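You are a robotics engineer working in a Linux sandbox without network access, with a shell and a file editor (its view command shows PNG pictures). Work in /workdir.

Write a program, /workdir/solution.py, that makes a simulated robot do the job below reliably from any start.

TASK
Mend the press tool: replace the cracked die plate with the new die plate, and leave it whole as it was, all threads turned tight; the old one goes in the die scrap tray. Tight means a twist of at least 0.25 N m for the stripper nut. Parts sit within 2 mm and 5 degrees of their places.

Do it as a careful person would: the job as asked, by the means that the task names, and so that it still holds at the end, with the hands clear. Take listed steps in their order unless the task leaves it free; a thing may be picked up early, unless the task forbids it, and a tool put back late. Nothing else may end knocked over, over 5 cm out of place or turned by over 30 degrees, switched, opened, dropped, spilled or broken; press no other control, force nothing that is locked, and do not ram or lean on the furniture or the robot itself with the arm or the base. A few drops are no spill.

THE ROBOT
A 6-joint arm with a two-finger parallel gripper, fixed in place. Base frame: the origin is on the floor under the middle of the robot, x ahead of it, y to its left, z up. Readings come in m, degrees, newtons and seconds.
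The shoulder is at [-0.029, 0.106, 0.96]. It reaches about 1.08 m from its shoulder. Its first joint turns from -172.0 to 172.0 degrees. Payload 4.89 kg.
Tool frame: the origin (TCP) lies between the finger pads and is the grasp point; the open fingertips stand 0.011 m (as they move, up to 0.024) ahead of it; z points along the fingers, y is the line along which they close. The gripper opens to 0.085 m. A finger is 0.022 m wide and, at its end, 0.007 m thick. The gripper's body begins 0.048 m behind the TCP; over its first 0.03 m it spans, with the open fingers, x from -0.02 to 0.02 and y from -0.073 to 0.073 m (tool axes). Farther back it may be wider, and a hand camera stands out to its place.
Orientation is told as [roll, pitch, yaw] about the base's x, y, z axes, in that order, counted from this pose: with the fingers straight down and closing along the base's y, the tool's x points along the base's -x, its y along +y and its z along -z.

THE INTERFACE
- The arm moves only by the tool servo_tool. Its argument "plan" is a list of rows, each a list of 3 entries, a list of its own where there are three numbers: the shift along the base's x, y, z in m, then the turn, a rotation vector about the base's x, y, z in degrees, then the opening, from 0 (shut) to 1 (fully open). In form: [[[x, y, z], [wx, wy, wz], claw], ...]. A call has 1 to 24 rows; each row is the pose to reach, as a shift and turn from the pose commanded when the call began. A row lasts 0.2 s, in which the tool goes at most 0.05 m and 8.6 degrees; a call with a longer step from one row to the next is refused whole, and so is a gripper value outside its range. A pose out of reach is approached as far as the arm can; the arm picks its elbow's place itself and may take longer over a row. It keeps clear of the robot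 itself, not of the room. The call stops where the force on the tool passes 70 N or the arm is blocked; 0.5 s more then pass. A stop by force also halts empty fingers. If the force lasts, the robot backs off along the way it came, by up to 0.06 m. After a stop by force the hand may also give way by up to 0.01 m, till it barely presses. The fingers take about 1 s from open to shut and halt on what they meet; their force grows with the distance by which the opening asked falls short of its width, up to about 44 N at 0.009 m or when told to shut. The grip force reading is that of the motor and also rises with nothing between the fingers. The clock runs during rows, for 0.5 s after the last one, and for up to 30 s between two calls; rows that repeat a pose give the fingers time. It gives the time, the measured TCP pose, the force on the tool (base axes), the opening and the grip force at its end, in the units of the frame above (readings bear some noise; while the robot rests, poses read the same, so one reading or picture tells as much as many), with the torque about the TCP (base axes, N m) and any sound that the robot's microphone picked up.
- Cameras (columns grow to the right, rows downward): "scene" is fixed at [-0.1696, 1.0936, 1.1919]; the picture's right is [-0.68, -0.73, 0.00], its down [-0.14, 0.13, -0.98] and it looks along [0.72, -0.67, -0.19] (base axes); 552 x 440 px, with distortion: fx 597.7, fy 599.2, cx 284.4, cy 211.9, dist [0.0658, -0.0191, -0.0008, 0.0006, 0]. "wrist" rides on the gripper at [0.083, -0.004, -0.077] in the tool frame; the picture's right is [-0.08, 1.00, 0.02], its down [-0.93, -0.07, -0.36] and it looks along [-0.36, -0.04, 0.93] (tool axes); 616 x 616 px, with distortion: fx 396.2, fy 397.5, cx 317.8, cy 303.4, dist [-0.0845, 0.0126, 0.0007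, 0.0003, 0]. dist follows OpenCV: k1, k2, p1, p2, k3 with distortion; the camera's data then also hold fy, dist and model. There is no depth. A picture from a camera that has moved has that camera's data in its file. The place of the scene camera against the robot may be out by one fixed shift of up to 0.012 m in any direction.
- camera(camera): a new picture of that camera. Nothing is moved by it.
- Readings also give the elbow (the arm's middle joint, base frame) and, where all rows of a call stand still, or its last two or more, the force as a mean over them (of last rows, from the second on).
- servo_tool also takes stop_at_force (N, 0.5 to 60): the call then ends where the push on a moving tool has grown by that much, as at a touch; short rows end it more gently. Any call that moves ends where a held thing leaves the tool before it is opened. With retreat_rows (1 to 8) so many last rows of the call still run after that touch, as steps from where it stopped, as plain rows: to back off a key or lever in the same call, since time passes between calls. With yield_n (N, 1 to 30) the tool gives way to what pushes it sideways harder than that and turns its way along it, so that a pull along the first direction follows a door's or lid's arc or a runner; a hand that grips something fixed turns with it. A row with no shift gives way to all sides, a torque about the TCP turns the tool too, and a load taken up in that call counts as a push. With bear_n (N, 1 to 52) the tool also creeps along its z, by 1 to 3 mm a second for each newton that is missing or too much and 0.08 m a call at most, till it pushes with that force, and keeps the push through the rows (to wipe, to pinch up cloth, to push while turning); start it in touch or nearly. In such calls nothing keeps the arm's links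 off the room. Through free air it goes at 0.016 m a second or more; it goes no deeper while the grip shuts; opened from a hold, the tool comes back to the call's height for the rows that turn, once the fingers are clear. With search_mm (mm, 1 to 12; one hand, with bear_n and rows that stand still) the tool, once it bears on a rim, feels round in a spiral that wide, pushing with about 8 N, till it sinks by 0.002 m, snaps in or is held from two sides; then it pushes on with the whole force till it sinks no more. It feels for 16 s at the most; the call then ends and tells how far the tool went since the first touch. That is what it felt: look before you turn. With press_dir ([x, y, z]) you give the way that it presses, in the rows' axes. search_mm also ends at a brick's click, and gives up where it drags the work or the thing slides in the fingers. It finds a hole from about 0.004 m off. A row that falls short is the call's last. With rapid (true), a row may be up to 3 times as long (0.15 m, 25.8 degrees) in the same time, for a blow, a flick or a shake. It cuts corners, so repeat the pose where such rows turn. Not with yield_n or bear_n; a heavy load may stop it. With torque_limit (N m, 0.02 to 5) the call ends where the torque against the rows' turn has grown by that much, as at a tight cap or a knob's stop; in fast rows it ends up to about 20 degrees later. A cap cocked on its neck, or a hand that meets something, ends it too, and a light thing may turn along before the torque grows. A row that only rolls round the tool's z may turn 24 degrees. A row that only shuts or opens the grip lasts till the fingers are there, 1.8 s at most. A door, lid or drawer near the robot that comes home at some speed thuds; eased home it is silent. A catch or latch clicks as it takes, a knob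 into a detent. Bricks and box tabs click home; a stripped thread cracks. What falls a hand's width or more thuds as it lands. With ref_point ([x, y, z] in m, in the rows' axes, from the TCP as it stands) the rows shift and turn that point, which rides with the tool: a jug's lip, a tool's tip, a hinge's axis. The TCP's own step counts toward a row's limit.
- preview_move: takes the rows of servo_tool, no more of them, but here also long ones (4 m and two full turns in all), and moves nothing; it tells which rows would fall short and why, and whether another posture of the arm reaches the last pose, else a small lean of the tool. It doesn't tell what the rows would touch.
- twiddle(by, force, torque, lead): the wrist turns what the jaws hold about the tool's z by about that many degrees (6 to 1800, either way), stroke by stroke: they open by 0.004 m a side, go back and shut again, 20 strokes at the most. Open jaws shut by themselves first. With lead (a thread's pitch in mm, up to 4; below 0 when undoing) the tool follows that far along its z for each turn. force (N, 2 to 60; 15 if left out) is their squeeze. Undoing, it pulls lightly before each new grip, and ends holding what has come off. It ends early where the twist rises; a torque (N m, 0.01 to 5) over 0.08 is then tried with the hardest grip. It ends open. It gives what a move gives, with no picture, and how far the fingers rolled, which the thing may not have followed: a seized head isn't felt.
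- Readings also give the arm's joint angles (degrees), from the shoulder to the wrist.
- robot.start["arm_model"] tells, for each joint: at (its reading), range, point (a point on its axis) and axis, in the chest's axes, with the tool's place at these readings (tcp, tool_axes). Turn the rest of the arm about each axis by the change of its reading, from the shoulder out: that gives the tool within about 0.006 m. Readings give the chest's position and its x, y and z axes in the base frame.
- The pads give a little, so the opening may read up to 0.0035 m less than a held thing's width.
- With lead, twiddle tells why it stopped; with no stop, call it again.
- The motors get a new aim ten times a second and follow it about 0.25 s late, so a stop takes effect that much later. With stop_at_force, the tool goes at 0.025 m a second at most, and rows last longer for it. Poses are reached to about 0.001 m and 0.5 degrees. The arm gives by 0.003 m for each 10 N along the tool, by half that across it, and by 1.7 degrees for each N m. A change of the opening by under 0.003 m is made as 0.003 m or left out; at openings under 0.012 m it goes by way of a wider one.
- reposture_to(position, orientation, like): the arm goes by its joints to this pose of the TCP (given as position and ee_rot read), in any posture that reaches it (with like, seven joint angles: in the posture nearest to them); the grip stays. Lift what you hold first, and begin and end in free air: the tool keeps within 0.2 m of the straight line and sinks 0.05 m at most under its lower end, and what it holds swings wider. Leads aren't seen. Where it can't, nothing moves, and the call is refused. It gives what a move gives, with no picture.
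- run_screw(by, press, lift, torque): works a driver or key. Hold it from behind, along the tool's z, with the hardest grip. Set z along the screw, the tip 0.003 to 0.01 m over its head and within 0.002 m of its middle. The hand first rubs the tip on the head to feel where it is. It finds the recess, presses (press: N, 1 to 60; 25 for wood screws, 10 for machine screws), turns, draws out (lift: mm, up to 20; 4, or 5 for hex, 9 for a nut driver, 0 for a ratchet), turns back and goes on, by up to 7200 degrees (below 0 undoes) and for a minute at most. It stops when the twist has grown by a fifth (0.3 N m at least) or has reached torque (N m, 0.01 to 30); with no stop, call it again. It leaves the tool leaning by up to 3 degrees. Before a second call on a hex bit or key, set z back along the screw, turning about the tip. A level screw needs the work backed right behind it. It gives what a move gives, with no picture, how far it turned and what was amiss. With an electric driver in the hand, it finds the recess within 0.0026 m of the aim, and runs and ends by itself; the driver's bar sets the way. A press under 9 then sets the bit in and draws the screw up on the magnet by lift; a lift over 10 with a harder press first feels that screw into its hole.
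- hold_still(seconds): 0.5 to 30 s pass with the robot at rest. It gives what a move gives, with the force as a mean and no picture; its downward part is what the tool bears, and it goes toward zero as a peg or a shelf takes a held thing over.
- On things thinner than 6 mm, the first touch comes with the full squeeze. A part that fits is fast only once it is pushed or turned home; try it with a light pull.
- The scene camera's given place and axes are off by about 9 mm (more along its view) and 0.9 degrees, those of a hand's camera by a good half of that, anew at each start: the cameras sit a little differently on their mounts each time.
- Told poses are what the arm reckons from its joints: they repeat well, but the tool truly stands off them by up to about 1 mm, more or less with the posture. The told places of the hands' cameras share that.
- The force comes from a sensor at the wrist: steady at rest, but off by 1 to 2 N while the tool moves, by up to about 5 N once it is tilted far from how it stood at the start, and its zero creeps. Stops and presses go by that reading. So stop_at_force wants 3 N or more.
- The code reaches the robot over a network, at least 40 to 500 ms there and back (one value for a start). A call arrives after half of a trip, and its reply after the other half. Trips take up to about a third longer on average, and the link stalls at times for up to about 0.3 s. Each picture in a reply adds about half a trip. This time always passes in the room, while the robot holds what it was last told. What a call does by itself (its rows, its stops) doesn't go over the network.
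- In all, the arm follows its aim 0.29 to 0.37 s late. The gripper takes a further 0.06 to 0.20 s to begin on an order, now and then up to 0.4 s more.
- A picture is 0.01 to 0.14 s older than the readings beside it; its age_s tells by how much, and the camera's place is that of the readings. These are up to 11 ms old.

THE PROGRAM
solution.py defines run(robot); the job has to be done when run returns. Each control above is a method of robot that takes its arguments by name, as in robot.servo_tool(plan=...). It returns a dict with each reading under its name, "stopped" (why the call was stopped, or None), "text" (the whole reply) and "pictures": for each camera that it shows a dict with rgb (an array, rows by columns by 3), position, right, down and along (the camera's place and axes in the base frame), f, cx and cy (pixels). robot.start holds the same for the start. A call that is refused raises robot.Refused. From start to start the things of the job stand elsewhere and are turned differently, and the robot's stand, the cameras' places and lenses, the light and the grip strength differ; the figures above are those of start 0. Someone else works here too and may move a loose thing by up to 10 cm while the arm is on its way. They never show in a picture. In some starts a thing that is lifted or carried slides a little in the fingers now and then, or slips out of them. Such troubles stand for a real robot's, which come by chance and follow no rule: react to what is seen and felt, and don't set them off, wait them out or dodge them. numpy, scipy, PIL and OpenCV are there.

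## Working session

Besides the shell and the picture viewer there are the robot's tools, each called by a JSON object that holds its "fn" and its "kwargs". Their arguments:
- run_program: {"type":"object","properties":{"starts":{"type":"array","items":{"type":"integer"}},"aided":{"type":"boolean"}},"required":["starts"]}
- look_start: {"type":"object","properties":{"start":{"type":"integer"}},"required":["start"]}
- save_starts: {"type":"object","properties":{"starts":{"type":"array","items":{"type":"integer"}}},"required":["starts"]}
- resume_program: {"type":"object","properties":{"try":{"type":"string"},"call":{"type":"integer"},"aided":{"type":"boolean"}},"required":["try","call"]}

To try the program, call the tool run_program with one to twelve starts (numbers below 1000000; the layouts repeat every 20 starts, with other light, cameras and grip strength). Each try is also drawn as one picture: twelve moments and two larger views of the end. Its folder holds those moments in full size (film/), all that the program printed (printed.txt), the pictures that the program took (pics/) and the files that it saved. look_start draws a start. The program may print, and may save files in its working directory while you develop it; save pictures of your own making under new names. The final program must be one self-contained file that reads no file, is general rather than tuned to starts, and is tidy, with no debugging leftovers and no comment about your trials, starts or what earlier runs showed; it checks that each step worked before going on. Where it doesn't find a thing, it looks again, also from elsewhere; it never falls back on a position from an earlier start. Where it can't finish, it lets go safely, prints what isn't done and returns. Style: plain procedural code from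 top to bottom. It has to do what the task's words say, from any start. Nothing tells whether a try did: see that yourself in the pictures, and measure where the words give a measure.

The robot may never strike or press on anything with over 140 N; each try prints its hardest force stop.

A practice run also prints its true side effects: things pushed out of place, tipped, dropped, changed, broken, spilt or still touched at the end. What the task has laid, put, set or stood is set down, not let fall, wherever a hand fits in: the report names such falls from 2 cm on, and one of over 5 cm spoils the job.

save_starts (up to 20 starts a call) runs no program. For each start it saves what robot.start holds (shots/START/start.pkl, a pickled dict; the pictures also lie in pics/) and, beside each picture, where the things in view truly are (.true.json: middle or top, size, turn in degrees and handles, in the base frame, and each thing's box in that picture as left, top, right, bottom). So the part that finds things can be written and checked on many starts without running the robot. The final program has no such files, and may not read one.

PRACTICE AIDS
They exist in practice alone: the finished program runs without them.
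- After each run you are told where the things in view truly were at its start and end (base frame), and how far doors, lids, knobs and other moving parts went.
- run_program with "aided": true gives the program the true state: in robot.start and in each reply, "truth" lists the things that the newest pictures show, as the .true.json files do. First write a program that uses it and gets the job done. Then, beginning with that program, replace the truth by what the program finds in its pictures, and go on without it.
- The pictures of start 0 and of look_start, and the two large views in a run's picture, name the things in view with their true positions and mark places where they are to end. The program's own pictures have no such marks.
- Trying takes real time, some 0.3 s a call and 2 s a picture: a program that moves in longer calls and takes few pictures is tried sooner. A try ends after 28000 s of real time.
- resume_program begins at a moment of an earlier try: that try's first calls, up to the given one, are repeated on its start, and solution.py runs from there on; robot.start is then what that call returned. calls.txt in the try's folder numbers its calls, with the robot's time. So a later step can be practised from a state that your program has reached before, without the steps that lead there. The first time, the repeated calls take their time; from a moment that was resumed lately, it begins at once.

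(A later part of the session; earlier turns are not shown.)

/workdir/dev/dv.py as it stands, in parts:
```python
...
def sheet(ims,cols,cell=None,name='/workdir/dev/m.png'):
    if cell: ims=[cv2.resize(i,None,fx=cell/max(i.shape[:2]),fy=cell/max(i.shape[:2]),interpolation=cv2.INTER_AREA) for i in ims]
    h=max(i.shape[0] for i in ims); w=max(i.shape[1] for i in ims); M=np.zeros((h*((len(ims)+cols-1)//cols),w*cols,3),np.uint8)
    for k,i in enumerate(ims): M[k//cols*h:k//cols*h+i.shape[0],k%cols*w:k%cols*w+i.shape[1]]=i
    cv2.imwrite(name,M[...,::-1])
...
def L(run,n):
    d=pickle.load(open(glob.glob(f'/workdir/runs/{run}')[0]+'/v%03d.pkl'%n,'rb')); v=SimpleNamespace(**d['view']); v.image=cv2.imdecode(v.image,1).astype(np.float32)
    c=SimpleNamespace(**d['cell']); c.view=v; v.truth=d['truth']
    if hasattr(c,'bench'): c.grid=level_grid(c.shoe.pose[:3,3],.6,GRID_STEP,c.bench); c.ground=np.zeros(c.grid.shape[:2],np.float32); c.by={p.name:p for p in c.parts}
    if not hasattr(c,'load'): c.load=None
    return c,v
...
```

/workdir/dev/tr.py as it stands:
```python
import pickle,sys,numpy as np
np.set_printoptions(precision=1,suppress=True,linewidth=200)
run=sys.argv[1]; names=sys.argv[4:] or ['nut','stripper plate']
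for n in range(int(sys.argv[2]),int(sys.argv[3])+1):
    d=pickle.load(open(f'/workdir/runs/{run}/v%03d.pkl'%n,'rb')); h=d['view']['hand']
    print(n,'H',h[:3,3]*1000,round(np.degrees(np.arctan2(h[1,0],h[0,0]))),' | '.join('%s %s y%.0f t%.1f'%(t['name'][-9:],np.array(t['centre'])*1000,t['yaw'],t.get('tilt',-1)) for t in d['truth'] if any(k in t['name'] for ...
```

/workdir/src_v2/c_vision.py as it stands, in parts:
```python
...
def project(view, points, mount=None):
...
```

{"fn": "run_program", "kwargs": {"starts": [100,101,102,103,104,105,106,107,108,109,110,111], "aided": true}}

```text
start 100: the program ran to its end; ended at 2286 s after 597 calls; force stops 0; side effects: none; picture: runs/018_start100/film.png
truly, at the start (base frame, m): new die plate middle [0.66, 0.2, 0.749], turned -97.0 degrees; strip guide plate middle [0.754, 0.398, 0.78], turned -103.0 degrees; stripper plate middle [0.754, 0.398, 0.789], turned -103.0 degrees; stop collar middle [0.771, 0.47, 0.789], turned -103.0 degrees; stop collar middle [0.737, 0.325, 0.789], turned -103.0 degrees; punch bolster middle [0.754, 0.398, 0.825], turned -103.0 degrees; stripper nut middle [0.761, 0.426, 0.802], turned -103.0 degrees; stripper nut middle [0.748, 0.369, 0.802], turned -103.0 degrees; cracked die plate middle [0.754, 0.398, 0.77], turned -103.0 degrees; die scrap tray top [0.806, 0.095, 0.746], turned -101.0 degrees; die scrap tray middle [0.806, 0.095, 0.759], turned -101.0 degrees
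truly, at the end (base frame, m): new die plate middle [0.779, 0.382, 0.77], turned -103.0 degrees; strip guide plate middle [0.779, 0.382, 0.78], turned -104.0 degrees; stripper plate middle [0.779, 0.382, 0.789], turned -104.0 degrees; stop collar middle [0.797, 0.454, 0.789], turned -106.0 degrees; stop collar middle [0.761, 0.309, 0.789], turned -104.0 degrees; punch bolster middle [0.779, 0.382, 0.825], turned -104.0 degrees; stripper nut middle [0.786, 0.411, 0.802], turned -48.0 degrees; stripper nut middle [0.772, 0.353, 0.802], turned 120.0 degrees; cracked die plate middle [0.806, 0.095, 0.753], turned -101.0 degrees; die scrap tray top [0.806, 0.095, 0.746], turned -101.0 degrees; die scrap tray middle [0.806, 0.095, 0.759], turned -101.0 degrees; die shoe middle [0.779, 0.382, 0.789], turned -104.0 degrees; leaflet middle [1.012, 0.383, 0.877], turned -86.0 degrees
The punch bolster: it slipped out of the fingers.
The stripper plate: it slipped out of the fingers.
The stripper plate: it slipped out of the fingers.
The new die plate: it slipped out of the fingers.
The new die plate: the arm fell short.
The guide plate: it slipped out of the fingers.
The left nut: it slipped out of the fingers.
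The press tool is mended and the cracked die plate is in the scrap tray.

start 101: the program ran to its end; ended at 2147 s after 517 calls; force stops 0; side effects: none; picture: runs/018_start101/film.png
truly, at the start (base frame, m): new die plate middle [0.584, 0.145, 0.746], turned -143.0 degrees; strip guide plate middle [0.694, 0.372, 0.779], turned -92.0 degrees; stripper plate middle [0.694, 0.372, 0.787], turned -92.0 degrees; stop collar middle [0.697, 0.449, 0.788], turned -92.0 degrees; stop collar middle [0.692, 0.295, 0.788], turned -92.0 degrees; punch bolster middle [0.694, 0.372, 0.825], turned -92.0 degrees; stripper nut middle [0.695, 0.403, 0.801], turned -92.0 degrees; stripper nut middle [0.693, 0.342, 0.801], turned -92.0 degrees; cracked die plate middle [0.694, 0.372, 0.768], turned -92.0 degrees; die scrap tray top [0.807, 0.07, 0.744], turned -80.0 degrees
truly, at the end (base frame, m): new die plate middle [0.694, 0.372, 0.768], turned -92.0 degrees; strip guide plate middle [0.695, 0.372, 0.779], turned -92.0 degrees; stripper plate middle [0.694, 0.372, 0.787], turned -92.0 degrees; stop collar middle [0.697, 0.449, 0.788], turned -92.0 degrees; stop collar middle [0.692, 0.295, 0.788], turned -92.0 degrees; punch bolster middle [0.695, 0.372, 0.825], turned -92.0 degrees; stripper nut middle [0.696, 0.403, 0.801], turned 1.0 degrees; stripper nut middle [0.693, 0.342, 0.801], turned -9.0 degrees; cracked die plate middle [0.809, 0.071, 0.75], turned -80.0 degrees; die scrap tray top [0.809, 0.07, 0.744], turned -81.0 degrees; die scrap tray middle [0.809, 0.07, 0.758], turned -81.0 degrees; die shoe middle [0.695, 0.372, 0.788], turned -92.0 degrees; leaflet middle [0.957, 0.44, 0.883], turned -96.0 degrees
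The stripper plate: it slipped out of the fingers.
The cracked die plate: it slipped out of the fingers.
The cracked die plate: the fingers did not shut on it.
The cracked die plate: it slipped out of the fingers.
The press tool is mended and the cracked die plate is in the scrap tray.

start 102: the program ran to its end; ended at 2489 s after 725 calls; force stops 0; side effects: none; picture: runs/018_start102/film.png
truly, at the start (base frame, m): new die plate middle [0.67, 0.284, 0.746], turned 89.0 degrees; strip guide plate middle [0.802, 0.381, 0.781], turned -97.0 degrees; stripper plate middle [0.802, 0.381, 0.791], turned -97.0 degrees; stop collar middle [0.812, 0.465, 0.791], turned -97.0 degrees; stop collar middle [0.792, 0.298, 0.791], turned -97.0 degrees; punch bolster middle [0.802, 0.381, 0.832], turned -97.0 degrees; stripper nut middle [0.806, 0.414, 0.806], turned -97.0 degrees; stripper nut middle [0.798, 0.348, 0.806], turned -97.0 degrees; cracked die plate middle [0.802, 0.381, 0.769], turned -97.0 degrees; die scrap tray top [0.88, 0.107, 0.742], turned -59.0 degrees
truly, at the end (base frame, m): new die plate middle [0.8, 0.383, 0.769], turned 83.0 degrees; strip guide plate middle [0.8, 0.382, 0.781], turned -97.0 degrees; stripper plate middle [0.8, 0.382, 0.791], turned -97.0 degrees; stop collar middle [0.81, 0.466, 0.791], turned -97.0 degrees; stop collar middle [0.79, 0.299, 0.791], turned -97.0 degrees; punch bolster middle [0.8, 0.382, 0.832], turned -97.0 degrees; stripper nut middle [0.804, 0.415, 0.806], turned 136.0 degrees; stripper nut middle [0.796, 0.349, 0.806], turned 74.0 degrees; cracked die plate middle [0.88, 0.107, 0.75], turned -59.0 degrees; die scrap tray top [0.88, 0.107, 0.742], turned -59.0 degrees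; die scrap tray middle [0.88, 0.107, 0.755], turned -59.0 degrees; die shoe middle [0.8, 0.382, 0.791], turned -97.0 degrees; leaflet middle [1.045, 0.469, 0.868], turned -106.0 degrees
The stripper plate: it slipped out of the fingers.
The guide plate: it slipped out of the fingers.
The guide plate: it slipped out of the fingers.
The guide plate: it slipped out of the fingers.
The cracked die plate: it slipped out of the fingers.
The new die plate: it slipped out of the fingers.
The new die plate: it slipped out of the fingers.
The press tool is mended and the cracked die plate is in the scrap tray.

start 103: the program ran to its end; ended at 2586 s after 705 calls; force stops 0; side effects: none; picture: runs/018_start103/film.png
truly, at the start (base frame, m): new die plate middle [0.677, -0.014, 0.756], turned 81.0 degrees; strip guide plate middle [0.879, 0.128, 0.791], turned -93.0 degrees; stripper plate middle [0.879, 0.128, 0.8], turned -93.0 degrees; stop collar middle [0.882, 0.211, 0.8], turned -93.0 degrees; stop collar middle [0.875, 0.046, 0.8], turned -93.0 degrees; punch bolster middle [0.879, 0.128, 0.841], turned -93.0 degrees; stripper nut middle [0.88, 0.161, 0.815], turned -93.0 degrees; stripper nut middle [0.877, 0.095, 0.815], turned -93.0 degrees; cracked die plate middle [0.879, 0.128, 0.779], turned -93.0 degrees; die scrap tray top [0.696, -0.18, 0.752], turned -174.0 degrees
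truly, at the end (base frame, m): new die plate middle [0.878, 0.128, 0.779], turned 88.0 degrees; strip guide plate middle [0.878, 0.128, 0.791], turned -93.0 degrees; stripper plate middle [0.878, 0.128, 0.8], turned -92.0 degrees; stop collar middle [0.882, 0.211, 0.8], turned -92.0 degrees; stop collar middle [0.875, 0.046, 0.8], turned -92.0 degrees; punch bolster middle [0.878, 0.128, 0.841], turned -92.0 degrees; stripper nut middle [0.88, 0.161, 0.815], turned 49.0 degrees; stripper nut middle [0.877, 0.095, 0.815], turned -129.0 degrees; cracked die plate middle [0.695, -0.181, 0.76], turned 5.0 degrees; die scrap tray top [0.693, -0.18, 0.752], turned -174.0 degrees; die scrap tray middle [0.693, -0.18, 0.765], turned -174.0 degrees; die shoe middle [0.878, 0.128, 0.8], turned -92.0 degrees
The punch bolster: it slipped out of the fingers.
The right nut: it slipped out of the fingers.
The guide plate: it slipped out of the fingers.
The guide plate: the arm fell short.
The guide plate: it slipped out of the fingers.
The guide plate: the arm fell short.
The guide plate: the fingers met something on the way.
The guide plate: it slipped out of the fingers.
The guide plate: it slipped out of the fingers.
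The press tool is mended and the cracked die plate is in the scrap tray.

start 104: the program ran to its end; ended at 2088 s after 556 calls; force stops 0; side effects: none; picture: runs/018_start104/film.png
truly, at the start (base frame, m): new die plate middle [0.584, -0.229, 0.744], turned 62.0 degrees; strip guide plate middle [0.77, 0.1, 0.775], turned -85.0 degrees; stripper plate middle [0.77, 0.1, 0.783], turned -85.0 degrees; stop collar middle [0.763, 0.173, 0.783], turned -85.0 degrees; stop collar middle [0.777, 0.027, 0.783], turned -85.0 degrees; punch bolster middle [0.77, 0.1, 0.819], turned -85.0 degrees; stripper nut middle [0.767, 0.129, 0.796], turned -85.0 degrees; stripper nut middle [0.773, 0.071, 0.796], turned -85.0 degrees; cracked die plate middle [0.77, 0.1, 0.764], turned -85.0 degrees; die scrap tray top [0.723, -0.149, 0.741], turned -83.0 degrees; die shoe middle [0.77, 0.1, 0.783], turned -85.0 degrees
truly, at the end (base frame, m): new die plate middle [0.769, 0.097, 0.764], turned 95.0 degrees; strip guide plate middle [0.769, 0.097, 0.775], turned -85.0 degrees; stripper plate middle [0.769, 0.097, 0.783], turned -85.0 degrees; stop collar middle [0.762, 0.17, 0.783], turned -81.0 degrees; stop collar middle [0.775, 0.025, 0.783], turned -85.0 degrees; punch bolster middle [0.769, 0.097, 0.819], turned -85.0 degrees; stripper nut middle [0.766, 0.126, 0.796], turned -1.0 degrees; stripper nut middle [0.771, 0.068, 0.796], turned -25.0 degrees; cracked die plate middle [0.723, -0.151, 0.748], turned -84.0 degrees; die scrap tray top [0.723, -0.15, 0.741], turned -83.0 degrees; die scrap tray middle [0.723, -0.15, 0.754], turned -83.0 degrees; die shoe middle [0.769, 0.097, 0.783], turned -85.0 degrees; leaflet middle [1.094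, 0.013, 0.862], turned -95.0 degrees
The new die plate: it slipped out of the fingers.
The guide plate: it slipped out of the fingers.
The cracked die plate: it slipped out of the fingers.
The cracked die plate: it slipped out of the fingers.
The cracked die plate: it slipped out of the fingers.
The press tool is mended and the cracked die plate is in the scrap tray.

start 105: the program ran to its end; ended at 1659 s after 474 calls; force stops 0; side effects: none; picture: runs/018_start105/film.png
truly, at the start (base frame, m): new die plate middle [0.626, -0.204, 0.745], turned -142.0 degrees; strip guide plate middle [0.718, -0.315, 0.776], turned -164.0 degrees; stripper plate middle [0.718, -0.315, 0.784], turned -164.0 degrees; stop collar middle [0.788, -0.296, 0.784], turned -164.0 degrees; stop collar middle [0.649, -0.335, 0.784], turned -164.0 degrees; punch bolster middle [0.718, -0.315, 0.82], turned -164.0 degrees; stripper nut middle [0.746, -0.307, 0.797], turned -164.0 degrees; stripper nut middle [0.691, -0.323, 0.797], turned -164.0 degrees; cracked die plate middle [0.718, -0.315, 0.766], turned -164.0 degrees
truly, at the end (base frame, m): new die plate middle [0.718, -0.315, 0.766], turned -165.0 degrees; strip guide plate middle [0.718, -0.315, 0.776], turned -164.0 degrees; stripper plate middle [0.718, -0.315, 0.784], turned -165.0 degrees; stop collar middle [0.788, -0.295, 0.784], turned -164.0 degrees; stop collar middle [0.648, -0.334, 0.784], turned -164.0 degrees; punch bolster middle [0.718, -0.315, 0.82], turned -165.0 degrees; stripper nut middle [0.746, -0.307, 0.797], turned 14.0 degrees; stripper nut middle [0.69, -0.322, 0.797], turned 7.0 degrees; cracked die plate middle [0.515, -0.483, 0.749], turned 143.0 degrees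; die scrap tray top [0.515, -0.482, 0.743], turned -36.0 degrees; die scrap tray middle [0.515, -0.482, 0.755], turned -36.0 degrees; die shoe middle [0.718, -0.315, 0.784], turned -164.0 degrees
The new die plate: it slipped out of the fingers.
The left nut: the fingers did not shut on it.
The press tool is mended and the cracked die plate is in the scrap tray.

start 106: the program ran to its end; ended at 2808 s after 914 calls; force stops 0; side effects: none; picture: runs/018_start106/film.png
truly, at the start (base frame, m): new die plate middle [0.545, 0.368, 0.753], turned 98.0 degrees; strip guide plate middle [0.646, 0.43, 0.788], turned -75.0 degrees; stripper plate middle [0.646, 0.43, 0.797], turned -75.0 degrees; stop collar middle [0.625, 0.511, 0.797], turned -75.0 degrees; stop collar middle [0.667, 0.35, 0.797], turned -75.0 degrees; punch bolster middle [0.646, 0.43, 0.838], turned -75.0 degrees; stripper nut middle [0.638, 0.462, 0.812], turned -75.0 degrees; stripper nut middle [0.655, 0.398, 0.812], turned -75.0 degrees; cracked die plate middle [0.646, 0.43, 0.776], turned -75.0 degrees; die scrap tray top [0.677, 0.137, 0.749], turned 108.0 degrees; die scrap tray middle [0.677, 0.137, 0.763], turned 108.0 degrees; die shoe middle [0.646, 0.43, 0.797], turned -75.0 degrees
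truly, at the end (base frame, m): new die plate middle [0.646, 0.43, 0.776], turned 104.0 degrees; strip guide plate middle [0.646, 0.43, 0.788], turned -76.0 degrees; stripper plate middle [0.646, 0.43, 0.797], turned -75.0 degrees; stop collar middle [0.625, 0.511, 0.797], turned -75.0 degrees; stop collar middle [0.667, 0.35, 0.797], turned -75.0 degrees; punch bolster middle [0.504, 0.626, 0.77], turned -105.0 degrees; stripper nut middle [0.637, 0.462, 0.812], turned 110.0 degrees; stripper nut middle [0.654, 0.398, 0.812], turned 125.0 degrees; cracked die plate middle [0.805, 0.012, 0.753], turned -75.0 degrees; die scrap tray top [0.677, 0.137, 0.749], turned 108.0 degrees; die shoe middle [0.646, 0.43, 0.797], turned -75.0 degrees
The left nut: it slipped out of the fingers.
The left nut: it slipped out of the fingers.
The left nut: the fingers met something on the way.
The cracked die plate: it slipped out of the fingers.
The guide plate: it slipped out of the fingers.
The left nut: the fingers did not shut on it.
The left nut: it slipped out of the fingers.
The punch bolster: it slipped out of the fingers.
The punch bolster: the arm fell short.
Stopped: the punch bolster went wrong too often. Not done: punch bolster to press; cracked die plate to tray.

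start 107: the program ran to its end; ended at 1515 s after 532 calls; force stops 0; side effects: none; picture: runs/018_start107/film.png
truly, at the start (base frame, m): new die plate middle [0.608, -0.255, 0.741], turned -78.0 degrees; strip guide plate middle [0.787, 0.109, 0.776], turned -102.0 degrees; stripper plate middle [0.787, 0.109, 0.785], turned -102.0 degrees; stop collar middle [0.804, 0.189, 0.785], turned -102.0 degrees; stop collar middle [0.77, 0.03, 0.785], turned -102.0 degrees; punch bolster middle [0.787, 0.109, 0.825], turned -102.0 degrees; stripper nut middle [0.794, 0.141, 0.8], turned -102.0 degrees; stripper nut middle [0.78, 0.078, 0.8], turned -102.0 degrees; cracked die plate middle [0.787, 0.109, 0.764], turned -102.0 degrees; die scrap tray top [0.835, -0.193, 0.738], turned -65.0 degrees
truly, at the end (base frame, m): new die plate middle [0.67, -0.163, 0.741], turned -62.0 degrees; strip guide plate middle [0.63, -0.039, 0.738], turned -62.0 degrees; stripper plate middle [0.74, 0.313, 0.739], turned -62.0 degrees; stop collar middle [0.752, 0.184, 0.785], turned -62.0 degrees; stop collar middle [0.828, 0.041, 0.785], turned -62.0 degrees; punch bolster middle [0.837, -0.192, 0.778], turned -155.0 degrees; stripper nut middle [0.713, -0.012, 0.743], turned 176.0 degrees; stripper nut middle [0.661, 0.043, 0.743], turned -42.0 degrees; cracked die plate middle [0.644, 0.267, 0.741], turned -62.0 degrees; die scrap tray top [0.835, -0.193, 0.738], turned -65.0 degrees; die scrap tray middle [0.835, -0.193, 0.753], turned -65.0 degrees; die shoe middle [0.79, 0.112, 0.785], turned -62.0 degrees
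The left nut: it slipped out of the fingers.
The stripper plate: it slipped out of the fingers.
The new die plate: it slipped out of the fingers.
The new die plate: it slipped out of the fingers.
The new die plate: the fingers met something on the way.
The new die plate: it slipped out of the fingers.
Stopped: the new die plate went wrong too often. Not done: new die plate to press; guide plate to press; stripper plate to press; left nut to press; right nut to press; punch bolster to press; cracked die plate to tray.

start 108: the program ran to its end; ended at 2428 s after 799 calls; force stops 0; side effects: none; picture: runs/018_start108/film.png
truly, at the start (base frame, m): new die plate middle [0.574, 0.295, 0.745], turned -92.0 degrees; strip guide plate middle [0.67, 0.455, 0.776], turned -103.0 degrees; stripper plate middle [0.67, 0.455, 0.785], turned -103.0 degrees; stop collar middle [0.687, 0.527, 0.785], turned -103.0 degrees; stop collar middle [0.654, 0.383, 0.785], turned -103.0 degrees; punch bolster middle [0.67, 0.455, 0.821], turned -103.0 degrees; stripper nut middle [0.677, 0.484, 0.798], turned -103.0 degrees; stripper nut middle [0.664, 0.426, 0.798], turned -103.0 degrees; cracked die plate middle [0.67, 0.455, 0.766], turned -103.0 degrees; die scrap tray top [0.602, 0.053, 0.743], turned 74.0 degrees; die scrap tray middle [0.602, 0.053, 0.757], turned 74.0 degrees
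truly, at the end (base frame, m): new die plate middle [0.67, 0.455, 0.766], turned -102.0 degrees; strip guide plate middle [0.67, 0.455, 0.776], turned -103.0 degrees; stripper plate middle [0.67, 0.455, 0.785], turned -103.0 degrees; stop collar middle [0.687, 0.527, 0.785], turned -102.0 degrees; stop collar middle [0.654, 0.383, 0.785], turned -103.0 degrees; punch bolster middle [0.546, 0.263, 0.761], turned -73.0 degrees; stripper nut middle [0.677, 0.484, 0.798], turned -58.0 degrees; stripper nut middle [0.664, 0.426, 0.798], turned 122.0 degrees; cracked die plate middle [0.565, 0.651, 0.745], turned -102.0 degrees; die shoe middle [0.67, 0.455, 0.785], turned -103.0 degrees; die scrap tray middle [0.602, 0.053, 0.757], turned 74.0 degrees
The punch bolster: it slipped out of the fingers.
The right nut: it slipped out of the fingers.
The left nut: it slipped out of the fingers.
The right nut: it slipped out of the fingers.
The punch bolster: it slipped out of the fingers.
The punch bolster: the fingers met something on the way.
Stopped: the punch bolster went wrong too often. Not done: punch bolster to press; cracked die plate to tray.

start 109: the program ran to its end; ended at 1047 s after 240 calls; force stops 0; side effects: none; picture: runs/018_start109/film.png
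truly, at the start (base frame, m): new die plate middle [0.448, 0.388, 0.741], turned 137.0 degrees; strip guide plate middle [0.54, 0.57, 0.774], turned -70.0 degrees; stripper plate middle [0.54, 0.57, 0.784], turned -70.0 degrees; stop collar middle [0.513, 0.645, 0.784], turned -70.0 degrees; stop collar middle [0.567, 0.495, 0.784], turned -70.0 degrees; punch bolster middle [0.54, 0.57, 0.823], turned -70.0 degrees; stripper nut middle [0.529, 0.6, 0.798], turned -70.0 degrees; stripper nut middle [0.551, 0.54, 0.798], turned -70.0 degrees; cracked die plate middle [0.54, 0.57, 0.763], turned -70.0 degrees; die scrap tray top [0.637, 0.317, 0.737], turned -62.0 degrees
truly, at the end (base frame, m): new die plate middle [0.446, 0.385, 0.741], turned 137.0 degrees; strip guide plate middle [0.54, 0.57, 0.774], turned -70.0 degrees; stripper plate middle [0.54, 0.57, 0.784], turned -70.0 degrees; stop collar middle [0.513, 0.645, 0.784], turned -70.0 degrees; stop collar middle [0.567, 0.495, 0.784], turned -70.0 degrees; punch bolster middle [0.347, 0.702, 0.757], turned -131.0 degrees; stripper nut middle [0.529, 0.6, 0.798], turned -70.0 degrees; stripper nut middle [0.551, 0.54, 0.798], turned -70.0 degrees; cracked die plate middle [0.54, 0.57, 0.763], turned -70.0 degrees; die shoe middle [0.54, 0.57, 0.784], turned -70.0 degrees
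The punch bolster: it slipped out of the fingers.
The punch bolster: the fingers met something on the way.
The punch bolster: the fingers met something on the way.
The punch bolster: the fingers met something on the way.
The punch bolster: the fingers met something on the way.
The punch bolster: it slipped out of the fingers.
Stopped: the punch bolster is not to be found. Not done: punch bolster to aside; right nut to aside; left nut to aside; stripper plate to aside; guide plate to aside; cracked die plate to aside; new die plate to press; guide plate to press; stripper plate to press; left nut to press; right nut to press; punch bolster to press; cracked die plate to tray.

start 110: the program ran to its end; ended at 847 s after 328 calls; force stops 0; side effects: none; picture: runs/018_start110/film.png
truly, at the start (base frame, m): new die plate middle [0.677, 0.037, 0.755], turned -65.0 degrees; strip guide plate middle [0.792, 0.258, 0.786], turned -112.0 degrees; stripper plate middle [0.792, 0.258, 0.794], turned -112.0 degrees; stop collar middle [0.819, 0.326, 0.794], turned -112.0 degrees; stop collar middle [0.766, 0.19, 0.794], turned -112.0 degrees; punch bolster middle [0.792, 0.258, 0.83], turned -112.0 degrees; stripper nut middle [0.803, 0.285, 0.807], turned -112.0 degrees; stripper nut middle [0.782, 0.231, 0.807], turned -112.0 degrees; cracked die plate middle [0.792, 0.258, 0.776], turned -112.0 degrees; die scrap tray top [0.841, -0.077, 0.752], turned -117.0 degrees
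truly, at the end (base frame, m): new die plate middle [0.677, 0.037, 0.755], turned -65.0 degrees; strip guide plate middle [0.792, 0.258, 0.786], turned -112.0 degrees; stripper plate middle [0.792, 0.258, 0.794], turned -112.0 degrees; stop collar middle [0.819, 0.326, 0.794], turned -112.0 degrees; stop collar middle [0.766, 0.191, 0.794], turned -112.0 degrees; punch bolster middle [0.842, -0.077, 0.792], turned 153.0 degrees; stripper nut middle [0.803, 0.285, 0.807], turned -111.0 degrees; stripper nut middle [0.696, 0.438, 0.76], turned -51.0 degrees; cracked die plate middle [0.792, 0.258, 0.776], turned -112.0 degrees; die shoe middle [0.792, 0.258, 0.794], turned -112.0 degrees; leaflet middle [1.049, 0.292, 0.882], turned -91.0 degrees
The right nut: it slipped out of the fingers.
Stopped: the right nut went wrong too often. Not done: right nut to aside; left nut to aside; stripper plate to aside; guide plate to aside; cracked die plate to aside; new die plate to press; guide plate to press; stripper plate to press; left nut to press; right nut to press; punch bolster to press; cracked die plate to tray.

start 111: the program ran to its end; ended at 1551 s after 458 calls; force stops 0; side effects: none; picture: runs/018_start111/film.png
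truly, at the start (base frame, m): new die plate middle [0.523, 0.167, 0.745], turned 155.0 degrees; strip guide plate middle [0.576, 0.557, 0.779], turned -82.0 degrees; stripper plate middle [0.576, 0.557, 0.788], turned -82.0 degrees; stop collar middle [0.565, 0.636, 0.788], turned -82.0 degrees; stop collar middle [0.587, 0.479, 0.788], turned -82.0 degrees; punch bolster middle [0.576, 0.557, 0.826], turned -82.0 degrees; stripper nut middle [0.571, 0.588, 0.802], turned -82.0 degrees; stripper nut middle [0.58, 0.526, 0.802], turned -82.0 degrees; cracked die plate middle [0.576, 0.557, 0.768], turned -82.0 degrees; die scrap tray top [0.699, 0.338, 0.742], turned -66.0 degrees
truly, at the end (base frame, m): new die plate middle [0.575, 0.557, 0.768], turned 98.0 degrees; strip guide plate middle [0.575, 0.557, 0.779], turned -82.0 degrees; stripper plate middle [0.575, 0.557, 0.788], turned -82.0 degrees; stop collar middle [0.564, 0.635, 0.788], turned -82.0 degrees; stop collar middle [0.586, 0.478, 0.788], turned -82.0 degrees; punch bolster middle [0.7, 0.338, 0.781], turned -156.0 degrees; stripper nut middle [0.571, 0.588, 0.802], turned 124.0 degrees; stripper nut middle [0.516, 0.544, 0.75], turned -130.0 degrees; cracked die plate middle [0.454, 0.537, 0.745], turned -82.0 degrees; die scrap tray top [0.699, 0.338, 0.742], turned -66.0 degrees; die shoe middle [0.575, 0.557, 0.788], turned -82.0 degrees; die scrap tray middle [0.699, 0.338, 0.756], turned -66.0 degrees
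The new die plate: it slipped out of the fingers.
The guide plate: it slipped out of the fingers.
The right nut: it slipped out of the fingers.
Stopped: the right nut is not to be found. Not done: right nut to press; punch bolster to press; cracked die plate to tray.
```

```bash
cd /workdir; awk '/INJECT/{f=1} f' runs/018_start110/log.txt | grep -v "align\|follow" | cut -c1-200 | head -24; echo; awk '/INJECT right nut/{f=1} f' runs/018_start111/log.txt | grep -v "align" | cut -c1-200 | head -30
```

```text
[77|387] INJECT right nut [0.713, 0.3224, 0.7992] 0.0 height 51.0
[77|387] MISHAP right nut it slipped out of the fingers
[85|411] near 23 right nut [0.84 0.85 0.85 0.85 0.84 0.85 0.66 0.67 0.66 0.66 0.66] 0.832 [762.57 411.78 753.23] 180.0
[85|411] search v22 right nut (True, 0.8300000000000001) True 0.869 [762.57 411.78 764.95] y159.4 t180.0 (4.5s)
[91|426] best_grip right nut [758.09 425.29 770.75] y109.5 t60.0 hold [ -1.91  -0.   -14.9 ] y120.0 t120.0 0.023 False (0.1s)
[100|442] gripped right nut 0.664 [ 0.   -0.58 -0.22]
[101|443] pick right nut 0.022 50.1 (0.1s)
[103|448] hold right nut 0.872 True [0.   0.   0.22] [ 0.  0. -0.]
[107|455]   * servo_tool {'stop_at_force': 5} [0.6855, 0.4268, 0.7745] [0.0, -29.9, 38.2] F [1.1, 0.2, 0.2] M [-0.03, 0.15, 0.0] o 0.022 stopped in row 11: the force on the tool changed by as much as 
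[107|455] lower right nut 1.602 goal [690.87 430.23 759.05] y38.3 t90.0 (0.0s)
[114|471] best_grip right nut [710.01 447.83 775.95] y38.7 t15.0 hold [-19.73   0.   -22.79] y0.0 t75.0 0.023 False (0.1s)
[119|480] gripped right nut 0.633 [ 0.   -0.34 -2.08]
[120|481] pick right nut 0.022 50.3 (0.1s)
[122|483] hold right nut 0.727 True [ 0.   -0.   -0.12] [ 0.  0. -0.]
[126|490]   * servo_tool {'stop_at_force': 5} [0.7107, 0.4461, 0.7763] [0.1, 14.8, 38.6] F [0.4, 0.3, 0.7] M [-0.02, 0.02, 0.01] o 0.022 stopped in row 12: the force on the tool changed by as much as 
[126|490] lower right nut -1.776 goal [690.87 430.23 759.05] y38.3 t90.0 (0.0s)
[133|506] best_grip right nut [709.79 447.15 775.95] y38.3 t15.0 hold [-19.73   0.   -22.79] y0.0 t75.0 0.023 False (0.1s)
[141|518] gripped right nut 0.609 [-0.   -0.39 -2.18]
[142|520] pick right nut 0.022 49.9 (0.1s)
[144|522] hold right nut 0.696 True [ 0.   -0.   -0.11] [0. 0. 0.]
[148|528]   * servo_tool {'stop_at_force': 5} [0.711, 0.4466, 0.7771] [0.1, 14.9, 38.3] F [-0.5, 0.4, -0.1] M [-0.07, -0.06, 0.03] o 0.022 stopped in row 11: the force on the tool changed by as much a
[148|528] lower right nut -1.059 goal [690.87 430.23 759.05] y38.3 t90.0 (0.0s)
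[157|549] near 39 right nut [0.91 0.91 0.91 0.91 0.91 0.91] 0.897 [697.86 441.64 759.05] 90.0
[157|549] search v38 right nut (True, 0.8300000000000001) True 0.916 [688.69 434.34 759.05] y38.5 t90.0 (4.1s)

[394|1336] INJECT right nut [0.5425, 0.5379, 0.8382] 0.0 height 100.7
[394|1336] MISHAP right nut it slipped out of the fingers
[398|1346] follow v92 right nut False 0.032 [542.36 537.94 805.38] y73.1 t0.0 (0.0s)
[400|1354] near 93 right nut [0.71 0.71 0.72] 0.829 [512.8  545.59 749.48] 66.006
[400|1354] search v92 right nut (True, 0.8300000000000001) False False [542.36 537.94 805.38] y73.1 t0.0 (4.6s)
[404|1368] near 95 right nut [0.46] 0.188 [563.97 580.08 817.56] 3.12
[406|1375] near 96 right nut [0.47 0.37] 0.29 [630.85 356.95 750.09] 67.095
[406|1375] search v94 right nut (True, 0.805) False False [542.36 537.94 805.38] y73.1 t0.0 (7.4s)
[408|1382] search v97 right nut (True, 0.78) False False [542.36 537.94 805.38] y73.1 t0.0 (2.9s)
[410|1389] search v98 right nut (True, 0.755) False False [542.36 537.94 805.38] y73.1 t0.0 (2.9s)
[412|1396] search v99 right nut (True, 0.73) False False [542.36 537.94 805.38] y73.1 t0.0 (2.8s)
[414|1403] search v100 right nut (True, 0.7050000000000001) False False [542.36 537.94 805.38] y73.1 t0.0 (3.2s)
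[416|1412] search v101 right nut (True, 0.6799999999999999) False False [542.36 537.94 805.38] y73.1 t0.0 (4.3s)
[419|1424] search v102 right nut (True, 0.655) False False [542.36 537.94 805.38] y73.1 t0.0 (3.8s)
[424|1443] near 104 right nut [0.32] 0.0 [357.14 136.39 749.25] 90.0
[427|1452] near 105 right nut [0.45] 0.199 [506.23 535.53 750.2 ] 0.0
[427|1452] search v103 right nut (True, 0.65) False False [542.36 537.94 805.38] y73.1 t0.0 (6.1s)
[432|1471] near 107 right nut [0.4] 0.213 [1102.94   -3.55  749.25] 90.0
[435|1479] near 108 right nut [0.42] 0.241 [663.54 273.12 748.41] 74.509
[435|1479] search v106 right nut (True, 0.65) False False [542.36 537.94 805.38] y73.1 t0.0 (6.2s)
[441|1500] near 110 right nut [0.41] 0.0 [161.43 816.65 749.25] 90.0
[443|1505] near 111 right nut [0.39] 0.0 [204.33 943.27 749.25] 90.0
[443|1505] search v109 right nut (True, 0.65) False False [542.36 537.94 805.38] y73.1 t0.0 (5.4s)
[448|1521] near 113 right nut [0.52] 0.261 [563.93 580.27 817.42] 4.488
[448|1521] search v112 right nut (True, 0.65) False False [542.36 537.94 805.38] y73.1 t0.0 (4.4s)
[450|1526] search v114 right nut (True, 0.65) False False [542.36 537.94 805.38] y73.1 t0.0 (2.5s)
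[452|1533] search v115 right nut (True, 0.65) False False [542.36 537.94 805.38] y73.1 t0.0 (2.4s)
[454|1539] search v116 right nut (True, 0.65) False False [542.36 537.94 805.38] y73.1 t0.0 (2.2s)
[456|1546] search v117 right nut (True, 0.65) False False [542.36 537.94 805.38] y73.1 t0.0 (2.6s)
[458|1551] end 162.339
```

```bash
cd /workdir && python dev/tr.py 018_start111 92 95 nut | cut -c1-200; python - <<'E'
exec(open('/workdir/dev/dv.py').read())
ims=[]
for n in (92,93,94,97,98,99,100,112):
    c,v=L('018_start111',n); im=np.clip(v.image,0,255).astype(np.uint8).copy(); q=project(v,np.array([.516,.544,.75])); cv2.circle(im,tuple(q.astype(int)),45,(255,0,255),2); ims.append(im)
sheet(ims,4,400)
E
```

```text
92 H [542.6 537.9 898. ] 73 ipper nut [571. 588. 802.] y124 t0.0 | ipper nut [516. 544. 750.] y-130 t65.0
93 H [487.5 514.8 847.8] -41 ipper nut [571. 588. 802.] y124 t0.0 | ipper nut [516. 544. 750.] y-130 t65.0
94 H [504.2 495.8 997.3] 48 ipper nut [571. 588. 802.] y124 t0.0 | ipper nut [516. 544. 750.] y-130 t65.0
95 H [536.3 547.2 847.5] 43 ipper nut [571. 588. 802.] y124 t0.0 | ipper nut [516. 544. 750.] y-130 t65.0
```

View /workdir/dev/m.png

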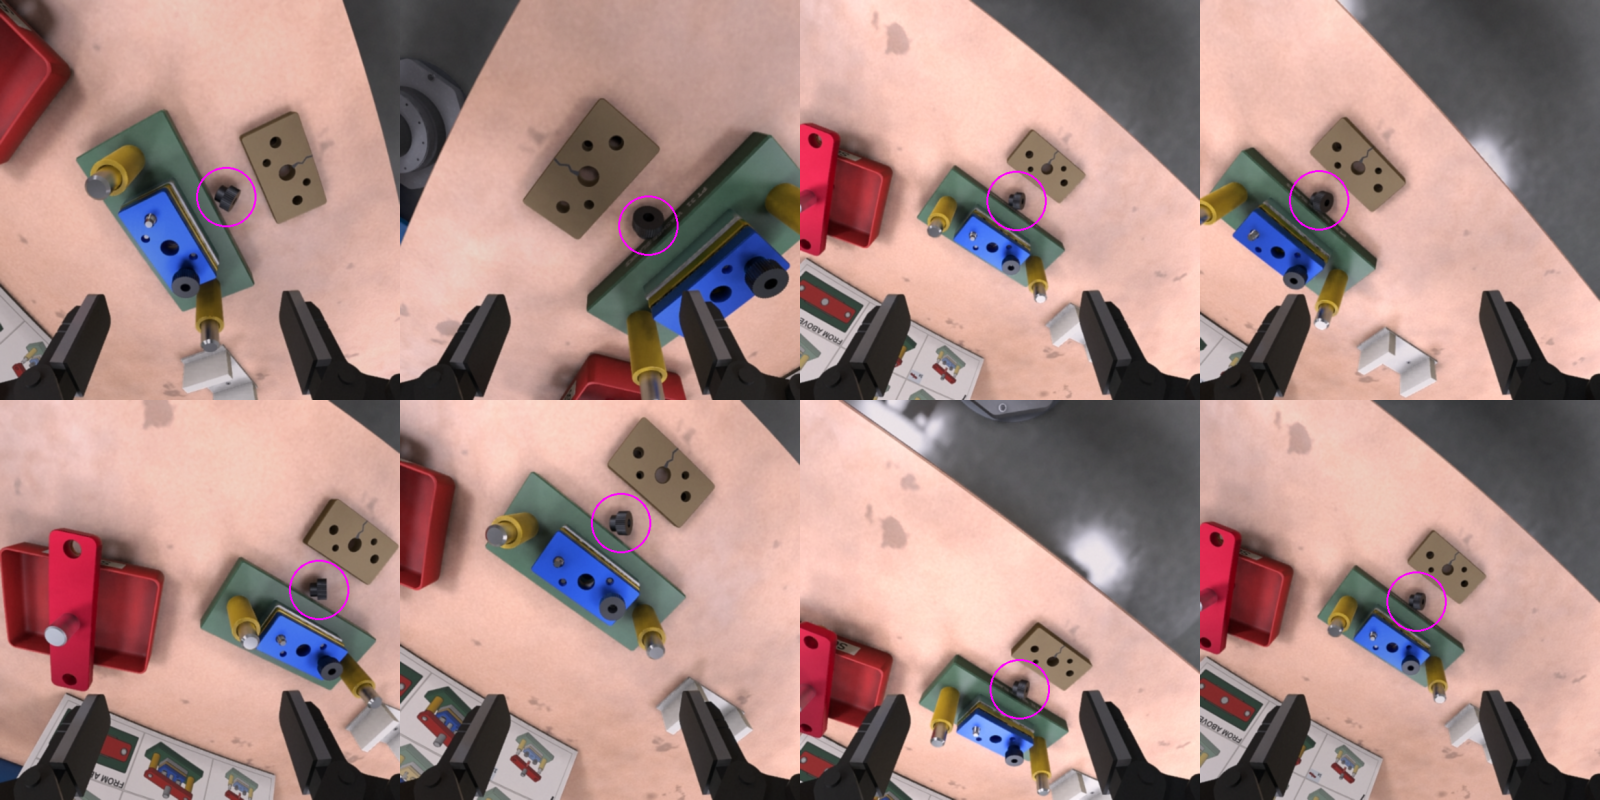

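```bash
cd /workdir && for s in 106 108; do echo == $s; awk '/done right nut press/{f=1} f' runs/018_start$s/log.txt | grep "INJECT\|MISHAP\|best_grip\|lower\|drag\|search.*True 0" | cut -c1-170 | head -14; done; echo == 109;  grep "INJECT\|MISHAP\|best_grip\|lower\|drag\|search.*True 0" runs/018_start109/log.txt | cut -c1-170 | head -28
```

```text
== 106
[651|2207] best_grip punch bolster [677.1  137.49 796.38] y17.7 t0.0 hold [ -0.    -0.   -19.47] y-180.0 t0.0 0.049 False (0.1s)
[663|2228] INJECT punch bolster [0.6453, 0.4312, 0.8822] 0.0 height 136.2
[663|2228] MISHAP punch bolster it slipped out of the fingers
[674|2285] search v175 punch bolster (True, 0.805) True 0.848 [791.01 440.97 775.8 ] y-78.1 t113.0 (23.0s)
[678|2301] best_grip punch bolster NONE (0.0s)
[682|2314] drag punch bolster [776.55 382.72 775.8 ] y-78.1 t113.0 (0.1s)
[683|2316] MISHAP punch bolster the arm fell short
[696|2373] search v182 punch bolster (True, 0.805) True 0.873 [777.3  383.04 775.8 ] y-78.2 t113.0 (23.1s)
[700|2389] best_grip punch bolster [788.52 423.3  800.24] y101.8 t15.0 hold [-36.95  12.13 -28.55] y-180.0 t98.0 0.022 True (0.0s)
[716|2419] lower punch bolster -4.132 goal [491.33 629.84 765.24] y-105.2 t63.0 (0.0s)
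[723|2436] best_grip punch bolster [535.38 619.02 794.35] y-14.3 t48.0 hold [-10.49  -0.   -55.14] y-90.0 t15.0 0.023 False (0.1s)
[738|2461] lower punch bolster -1.085 goal [491.33 629.85 765.24] y-105.2 t63.0 (0.0s)
[745|2479] best_grip punch bolster [539.08 617.26 794.35] y-14.8 t48.0 hold [-10.49  -0.   -55.14] y-90.0 t15.0 0.023 False (0.1s)
[760|2504] lower punch bolster -2.308 goal [491.33 629.85 765.24] y-105.2 t63.0 (0.0s)
== 108
[532|1781] best_grip punch bolster [602.8   54.16 788.7 ] y-15.4 t0.0 hold [ -0.    -0.   -18.97] y-180.0 t0.0 0.044 False (0.1s)
[540|1792] INJECT punch bolster [0.7053, 0.2794, 0.804] 0.0 height 65.6
[540|1792] MISHAP punch bolster it slipped out of the fingers
[555|1879] search v133 punch bolster (True, 0.78) True 0.82 [718.19 219.96 765.12] y-126.1 t113.0 (19.7s)
[559|1898] best_grip punch bolster [747.9  197.69 766.9 ] y-36.1 t23.0 hold [-33.12  -0.   -16.  ] y-90.0 t90.0 0.021 False (0.1s)
[562|1907] MISHAP punch bolster the fingers met something on the way
[576|1989] search v141 punch bolster (True, 0.78) True 0.823 [718.1  219.79 765.12] y-126.2 t113.0 (21.8s)
[580|2008] best_grip punch bolster [756.56 191.34 764.92] y-36.2 t38.0 hold [-37.49   0.   -29.05] y-90.0 t75.0 0.021 False (0.0s)
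[596|2038] lower punch bolster -0.357 goal [536.95 260.03 755.65] y-72.5 t63.0 (0.0s)
[604|2056] best_grip punch bolster [578.9  273.99 783.01] y17.4 t48.0 hold [ -9.5   -0.   -51.44] y-90.0 t15.0 0.021 False (0.1s)
[619|2080] lower punch bolster -0.079 goal [536.95 260.03 755.65] y-72.5 t63.0 (0.0s)
[627|2099] best_grip punch bolster [580.6  274.09 783.01] y18.3 t48.0 hold [ -9.5   -0.   -51.44] y-90.0 t15.0 0.021 False (0.1s)
[642|2124] lower punch bolster -0.716 goal [536.95 260.03 755.65] y-72.5 t63.0 (0.0s)
[650|2143] best_grip punch bolster [580.   274.11 783.01] y17.5 t48.0 hold [ -9.5   -0.   -51.44] y-90.0 t15.0 0.021 False (0.1s)
== 109
[23|64] search v6 scrap tray (False, 0.56) True 0.874 [637.34 317.28 733.4 ] y118.3 t0.0 (0.7s)
[25|70] search v6 new die plate (False, 0.8300000000000001) True 0.842 [448.3  388.15 733.4 ] y137.6 t0.0 (2.0s)
[30|87] best_grip punch bolster [540.84 570.15 830.17] y110.0 t0.0 hold [ -0.   -0.  -19.3] y-180.0 t0.0 0.047 False (0.1s)
[41|104] INJECT punch bolster [0.4792, 0.4971, 0.8198] 0.0 height 86.4
[41|104] MISHAP punch bolster it slipped out of the fingers
[56|186] search v16 punch bolster (True, 0.78) True 0.793 [432.23 501.06 762.18] y-62.2 t113.0 (12.0s)
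[66|219] best_grip punch bolster [389.48 478.19 759.8 ] y27.8 t38.0 hold [ 39.96  -0.   -28.21] y-90.0 t75.0 0.022 False (0.1s)
[69|230] MISHAP punch bolster the fingers met something on the way
[89|347] search v29 punch bolster (True, 0.73) True 0.811 [432.79 500.78 762.18] y-62.2 t113.0 (18.5s)
[99|380] best_grip punch bolster [398.08 482.74 762.97] y27.8 t23.0 hold [ 35.67   0.   -16.  ] y-90.0 t90.0 0.022 False (0.1s)
[102|390] MISHAP punch bolster the fingers met something on the way
[120|490] search v41 punch bolster (True, 0.755) True 0.75 [432.78 500.36 762.18] y-62.3 t113.0 (20.0s)
[130|524] best_grip punch bolster [389.55 478.06 759.8 ] y27.7 t38.0 hold [ 39.96  -0.   -28.21] y-90.0 t75.0 0.022 False (0.0s)
[133|534] MISHAP punch bolster the fingers met something on the way
[143|583] search v49 punch bolster (True, 0.805) True 0.784 [432.37 500.56 762.18] y-62.3 t113.0 (18.8s)
[153|616] best_grip punch bolster [398.29 482.45 762.97] y27.8 t23.0 hold [ 35.67   0.   -16.  ] y-90.0 t90.0 0.022 False (0.0s)
[156|626] MISHAP punch bolster the fingers met something on the way
[174|727] search v61 punch bolster (True, 0.755) True 0.751 [432.71 500.38 762.18] y-62.3 t113.0 (21.0s)
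[184|761] best_grip punch bolster [399.76 523.43 785.95] y117.7 t15.0 hold [-35.67 -11.71 -27.75] y-180.0 t98.0 0.021 True (0.0s)
[195|780] INJECT punch bolster [0.3985, 0.7393, 0.8035] 0.0 height 70.1
[195|780] MISHAP punch bolster it slipped out of the fingers
```

```bash
cd /workdir && python dev/tr.py 018_start109 17 18 bolster | cut -c1-200; python dev/tr.py 018_start108 143 149 bolster | cut -c1-200;  awk '/195\|780\] MISHAP/{f=1} f' runs/018_start109/log.txt | grep "near\|follow" | cut -c1-200 | head -12; python - <<'E'
exec(open('/workdir/dev/dv.py').read())
ims=[]
for n in (13,14,17,22,71,72,73,74):
    c,v=L('018_start109',n); im=np.clip(v.image,0,255).astype(np.uint8).copy(); ims.append(im)
sheet(ims,4,400)
E
```

```text
17 H [399.6 464.1 953.5] 117 h bolster [423. 495. 758.] y-62 t113.0
18 H [540.6 570.5 923.6] 110 h bolster [423. 495. 758.] y-62 t113.0
143 H [670.4 455.2 928.3] 77 h bolster [726. 214. 762.] y-127 t113.0
144 H [718.  220.  958.6] 54 h bolster [726. 214. 762.] y-127 t113.0
145 H [756.3 190.5 765. ] -36 h bolster [726. 214. 762.] y-126 t113.0
146 H [566.9 269.4 811.9] 17 h bolster [546. 263. 780.] y-73 t63.0
147 H [670.4 455.5 928.5] 77 h bolster [545. 263. 761.] y-73 t63.0
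148 H [536.8 260.2 958.9] -72 h bolster [545. 263. 761.] y-73 t63.0
149 H [579.5 273.9 782.2] 17 h bolster [545. 263. 761.] y-73 t63.0
[200|799] follow v68 punch bolster False 0.073 [370.75 715.77 774.24] y-129.5 t63.0 (0.0s)
[230|989] near 80 punch bolster [0.57] 0.68 [348.78 705.79 777.28] 86.138
```

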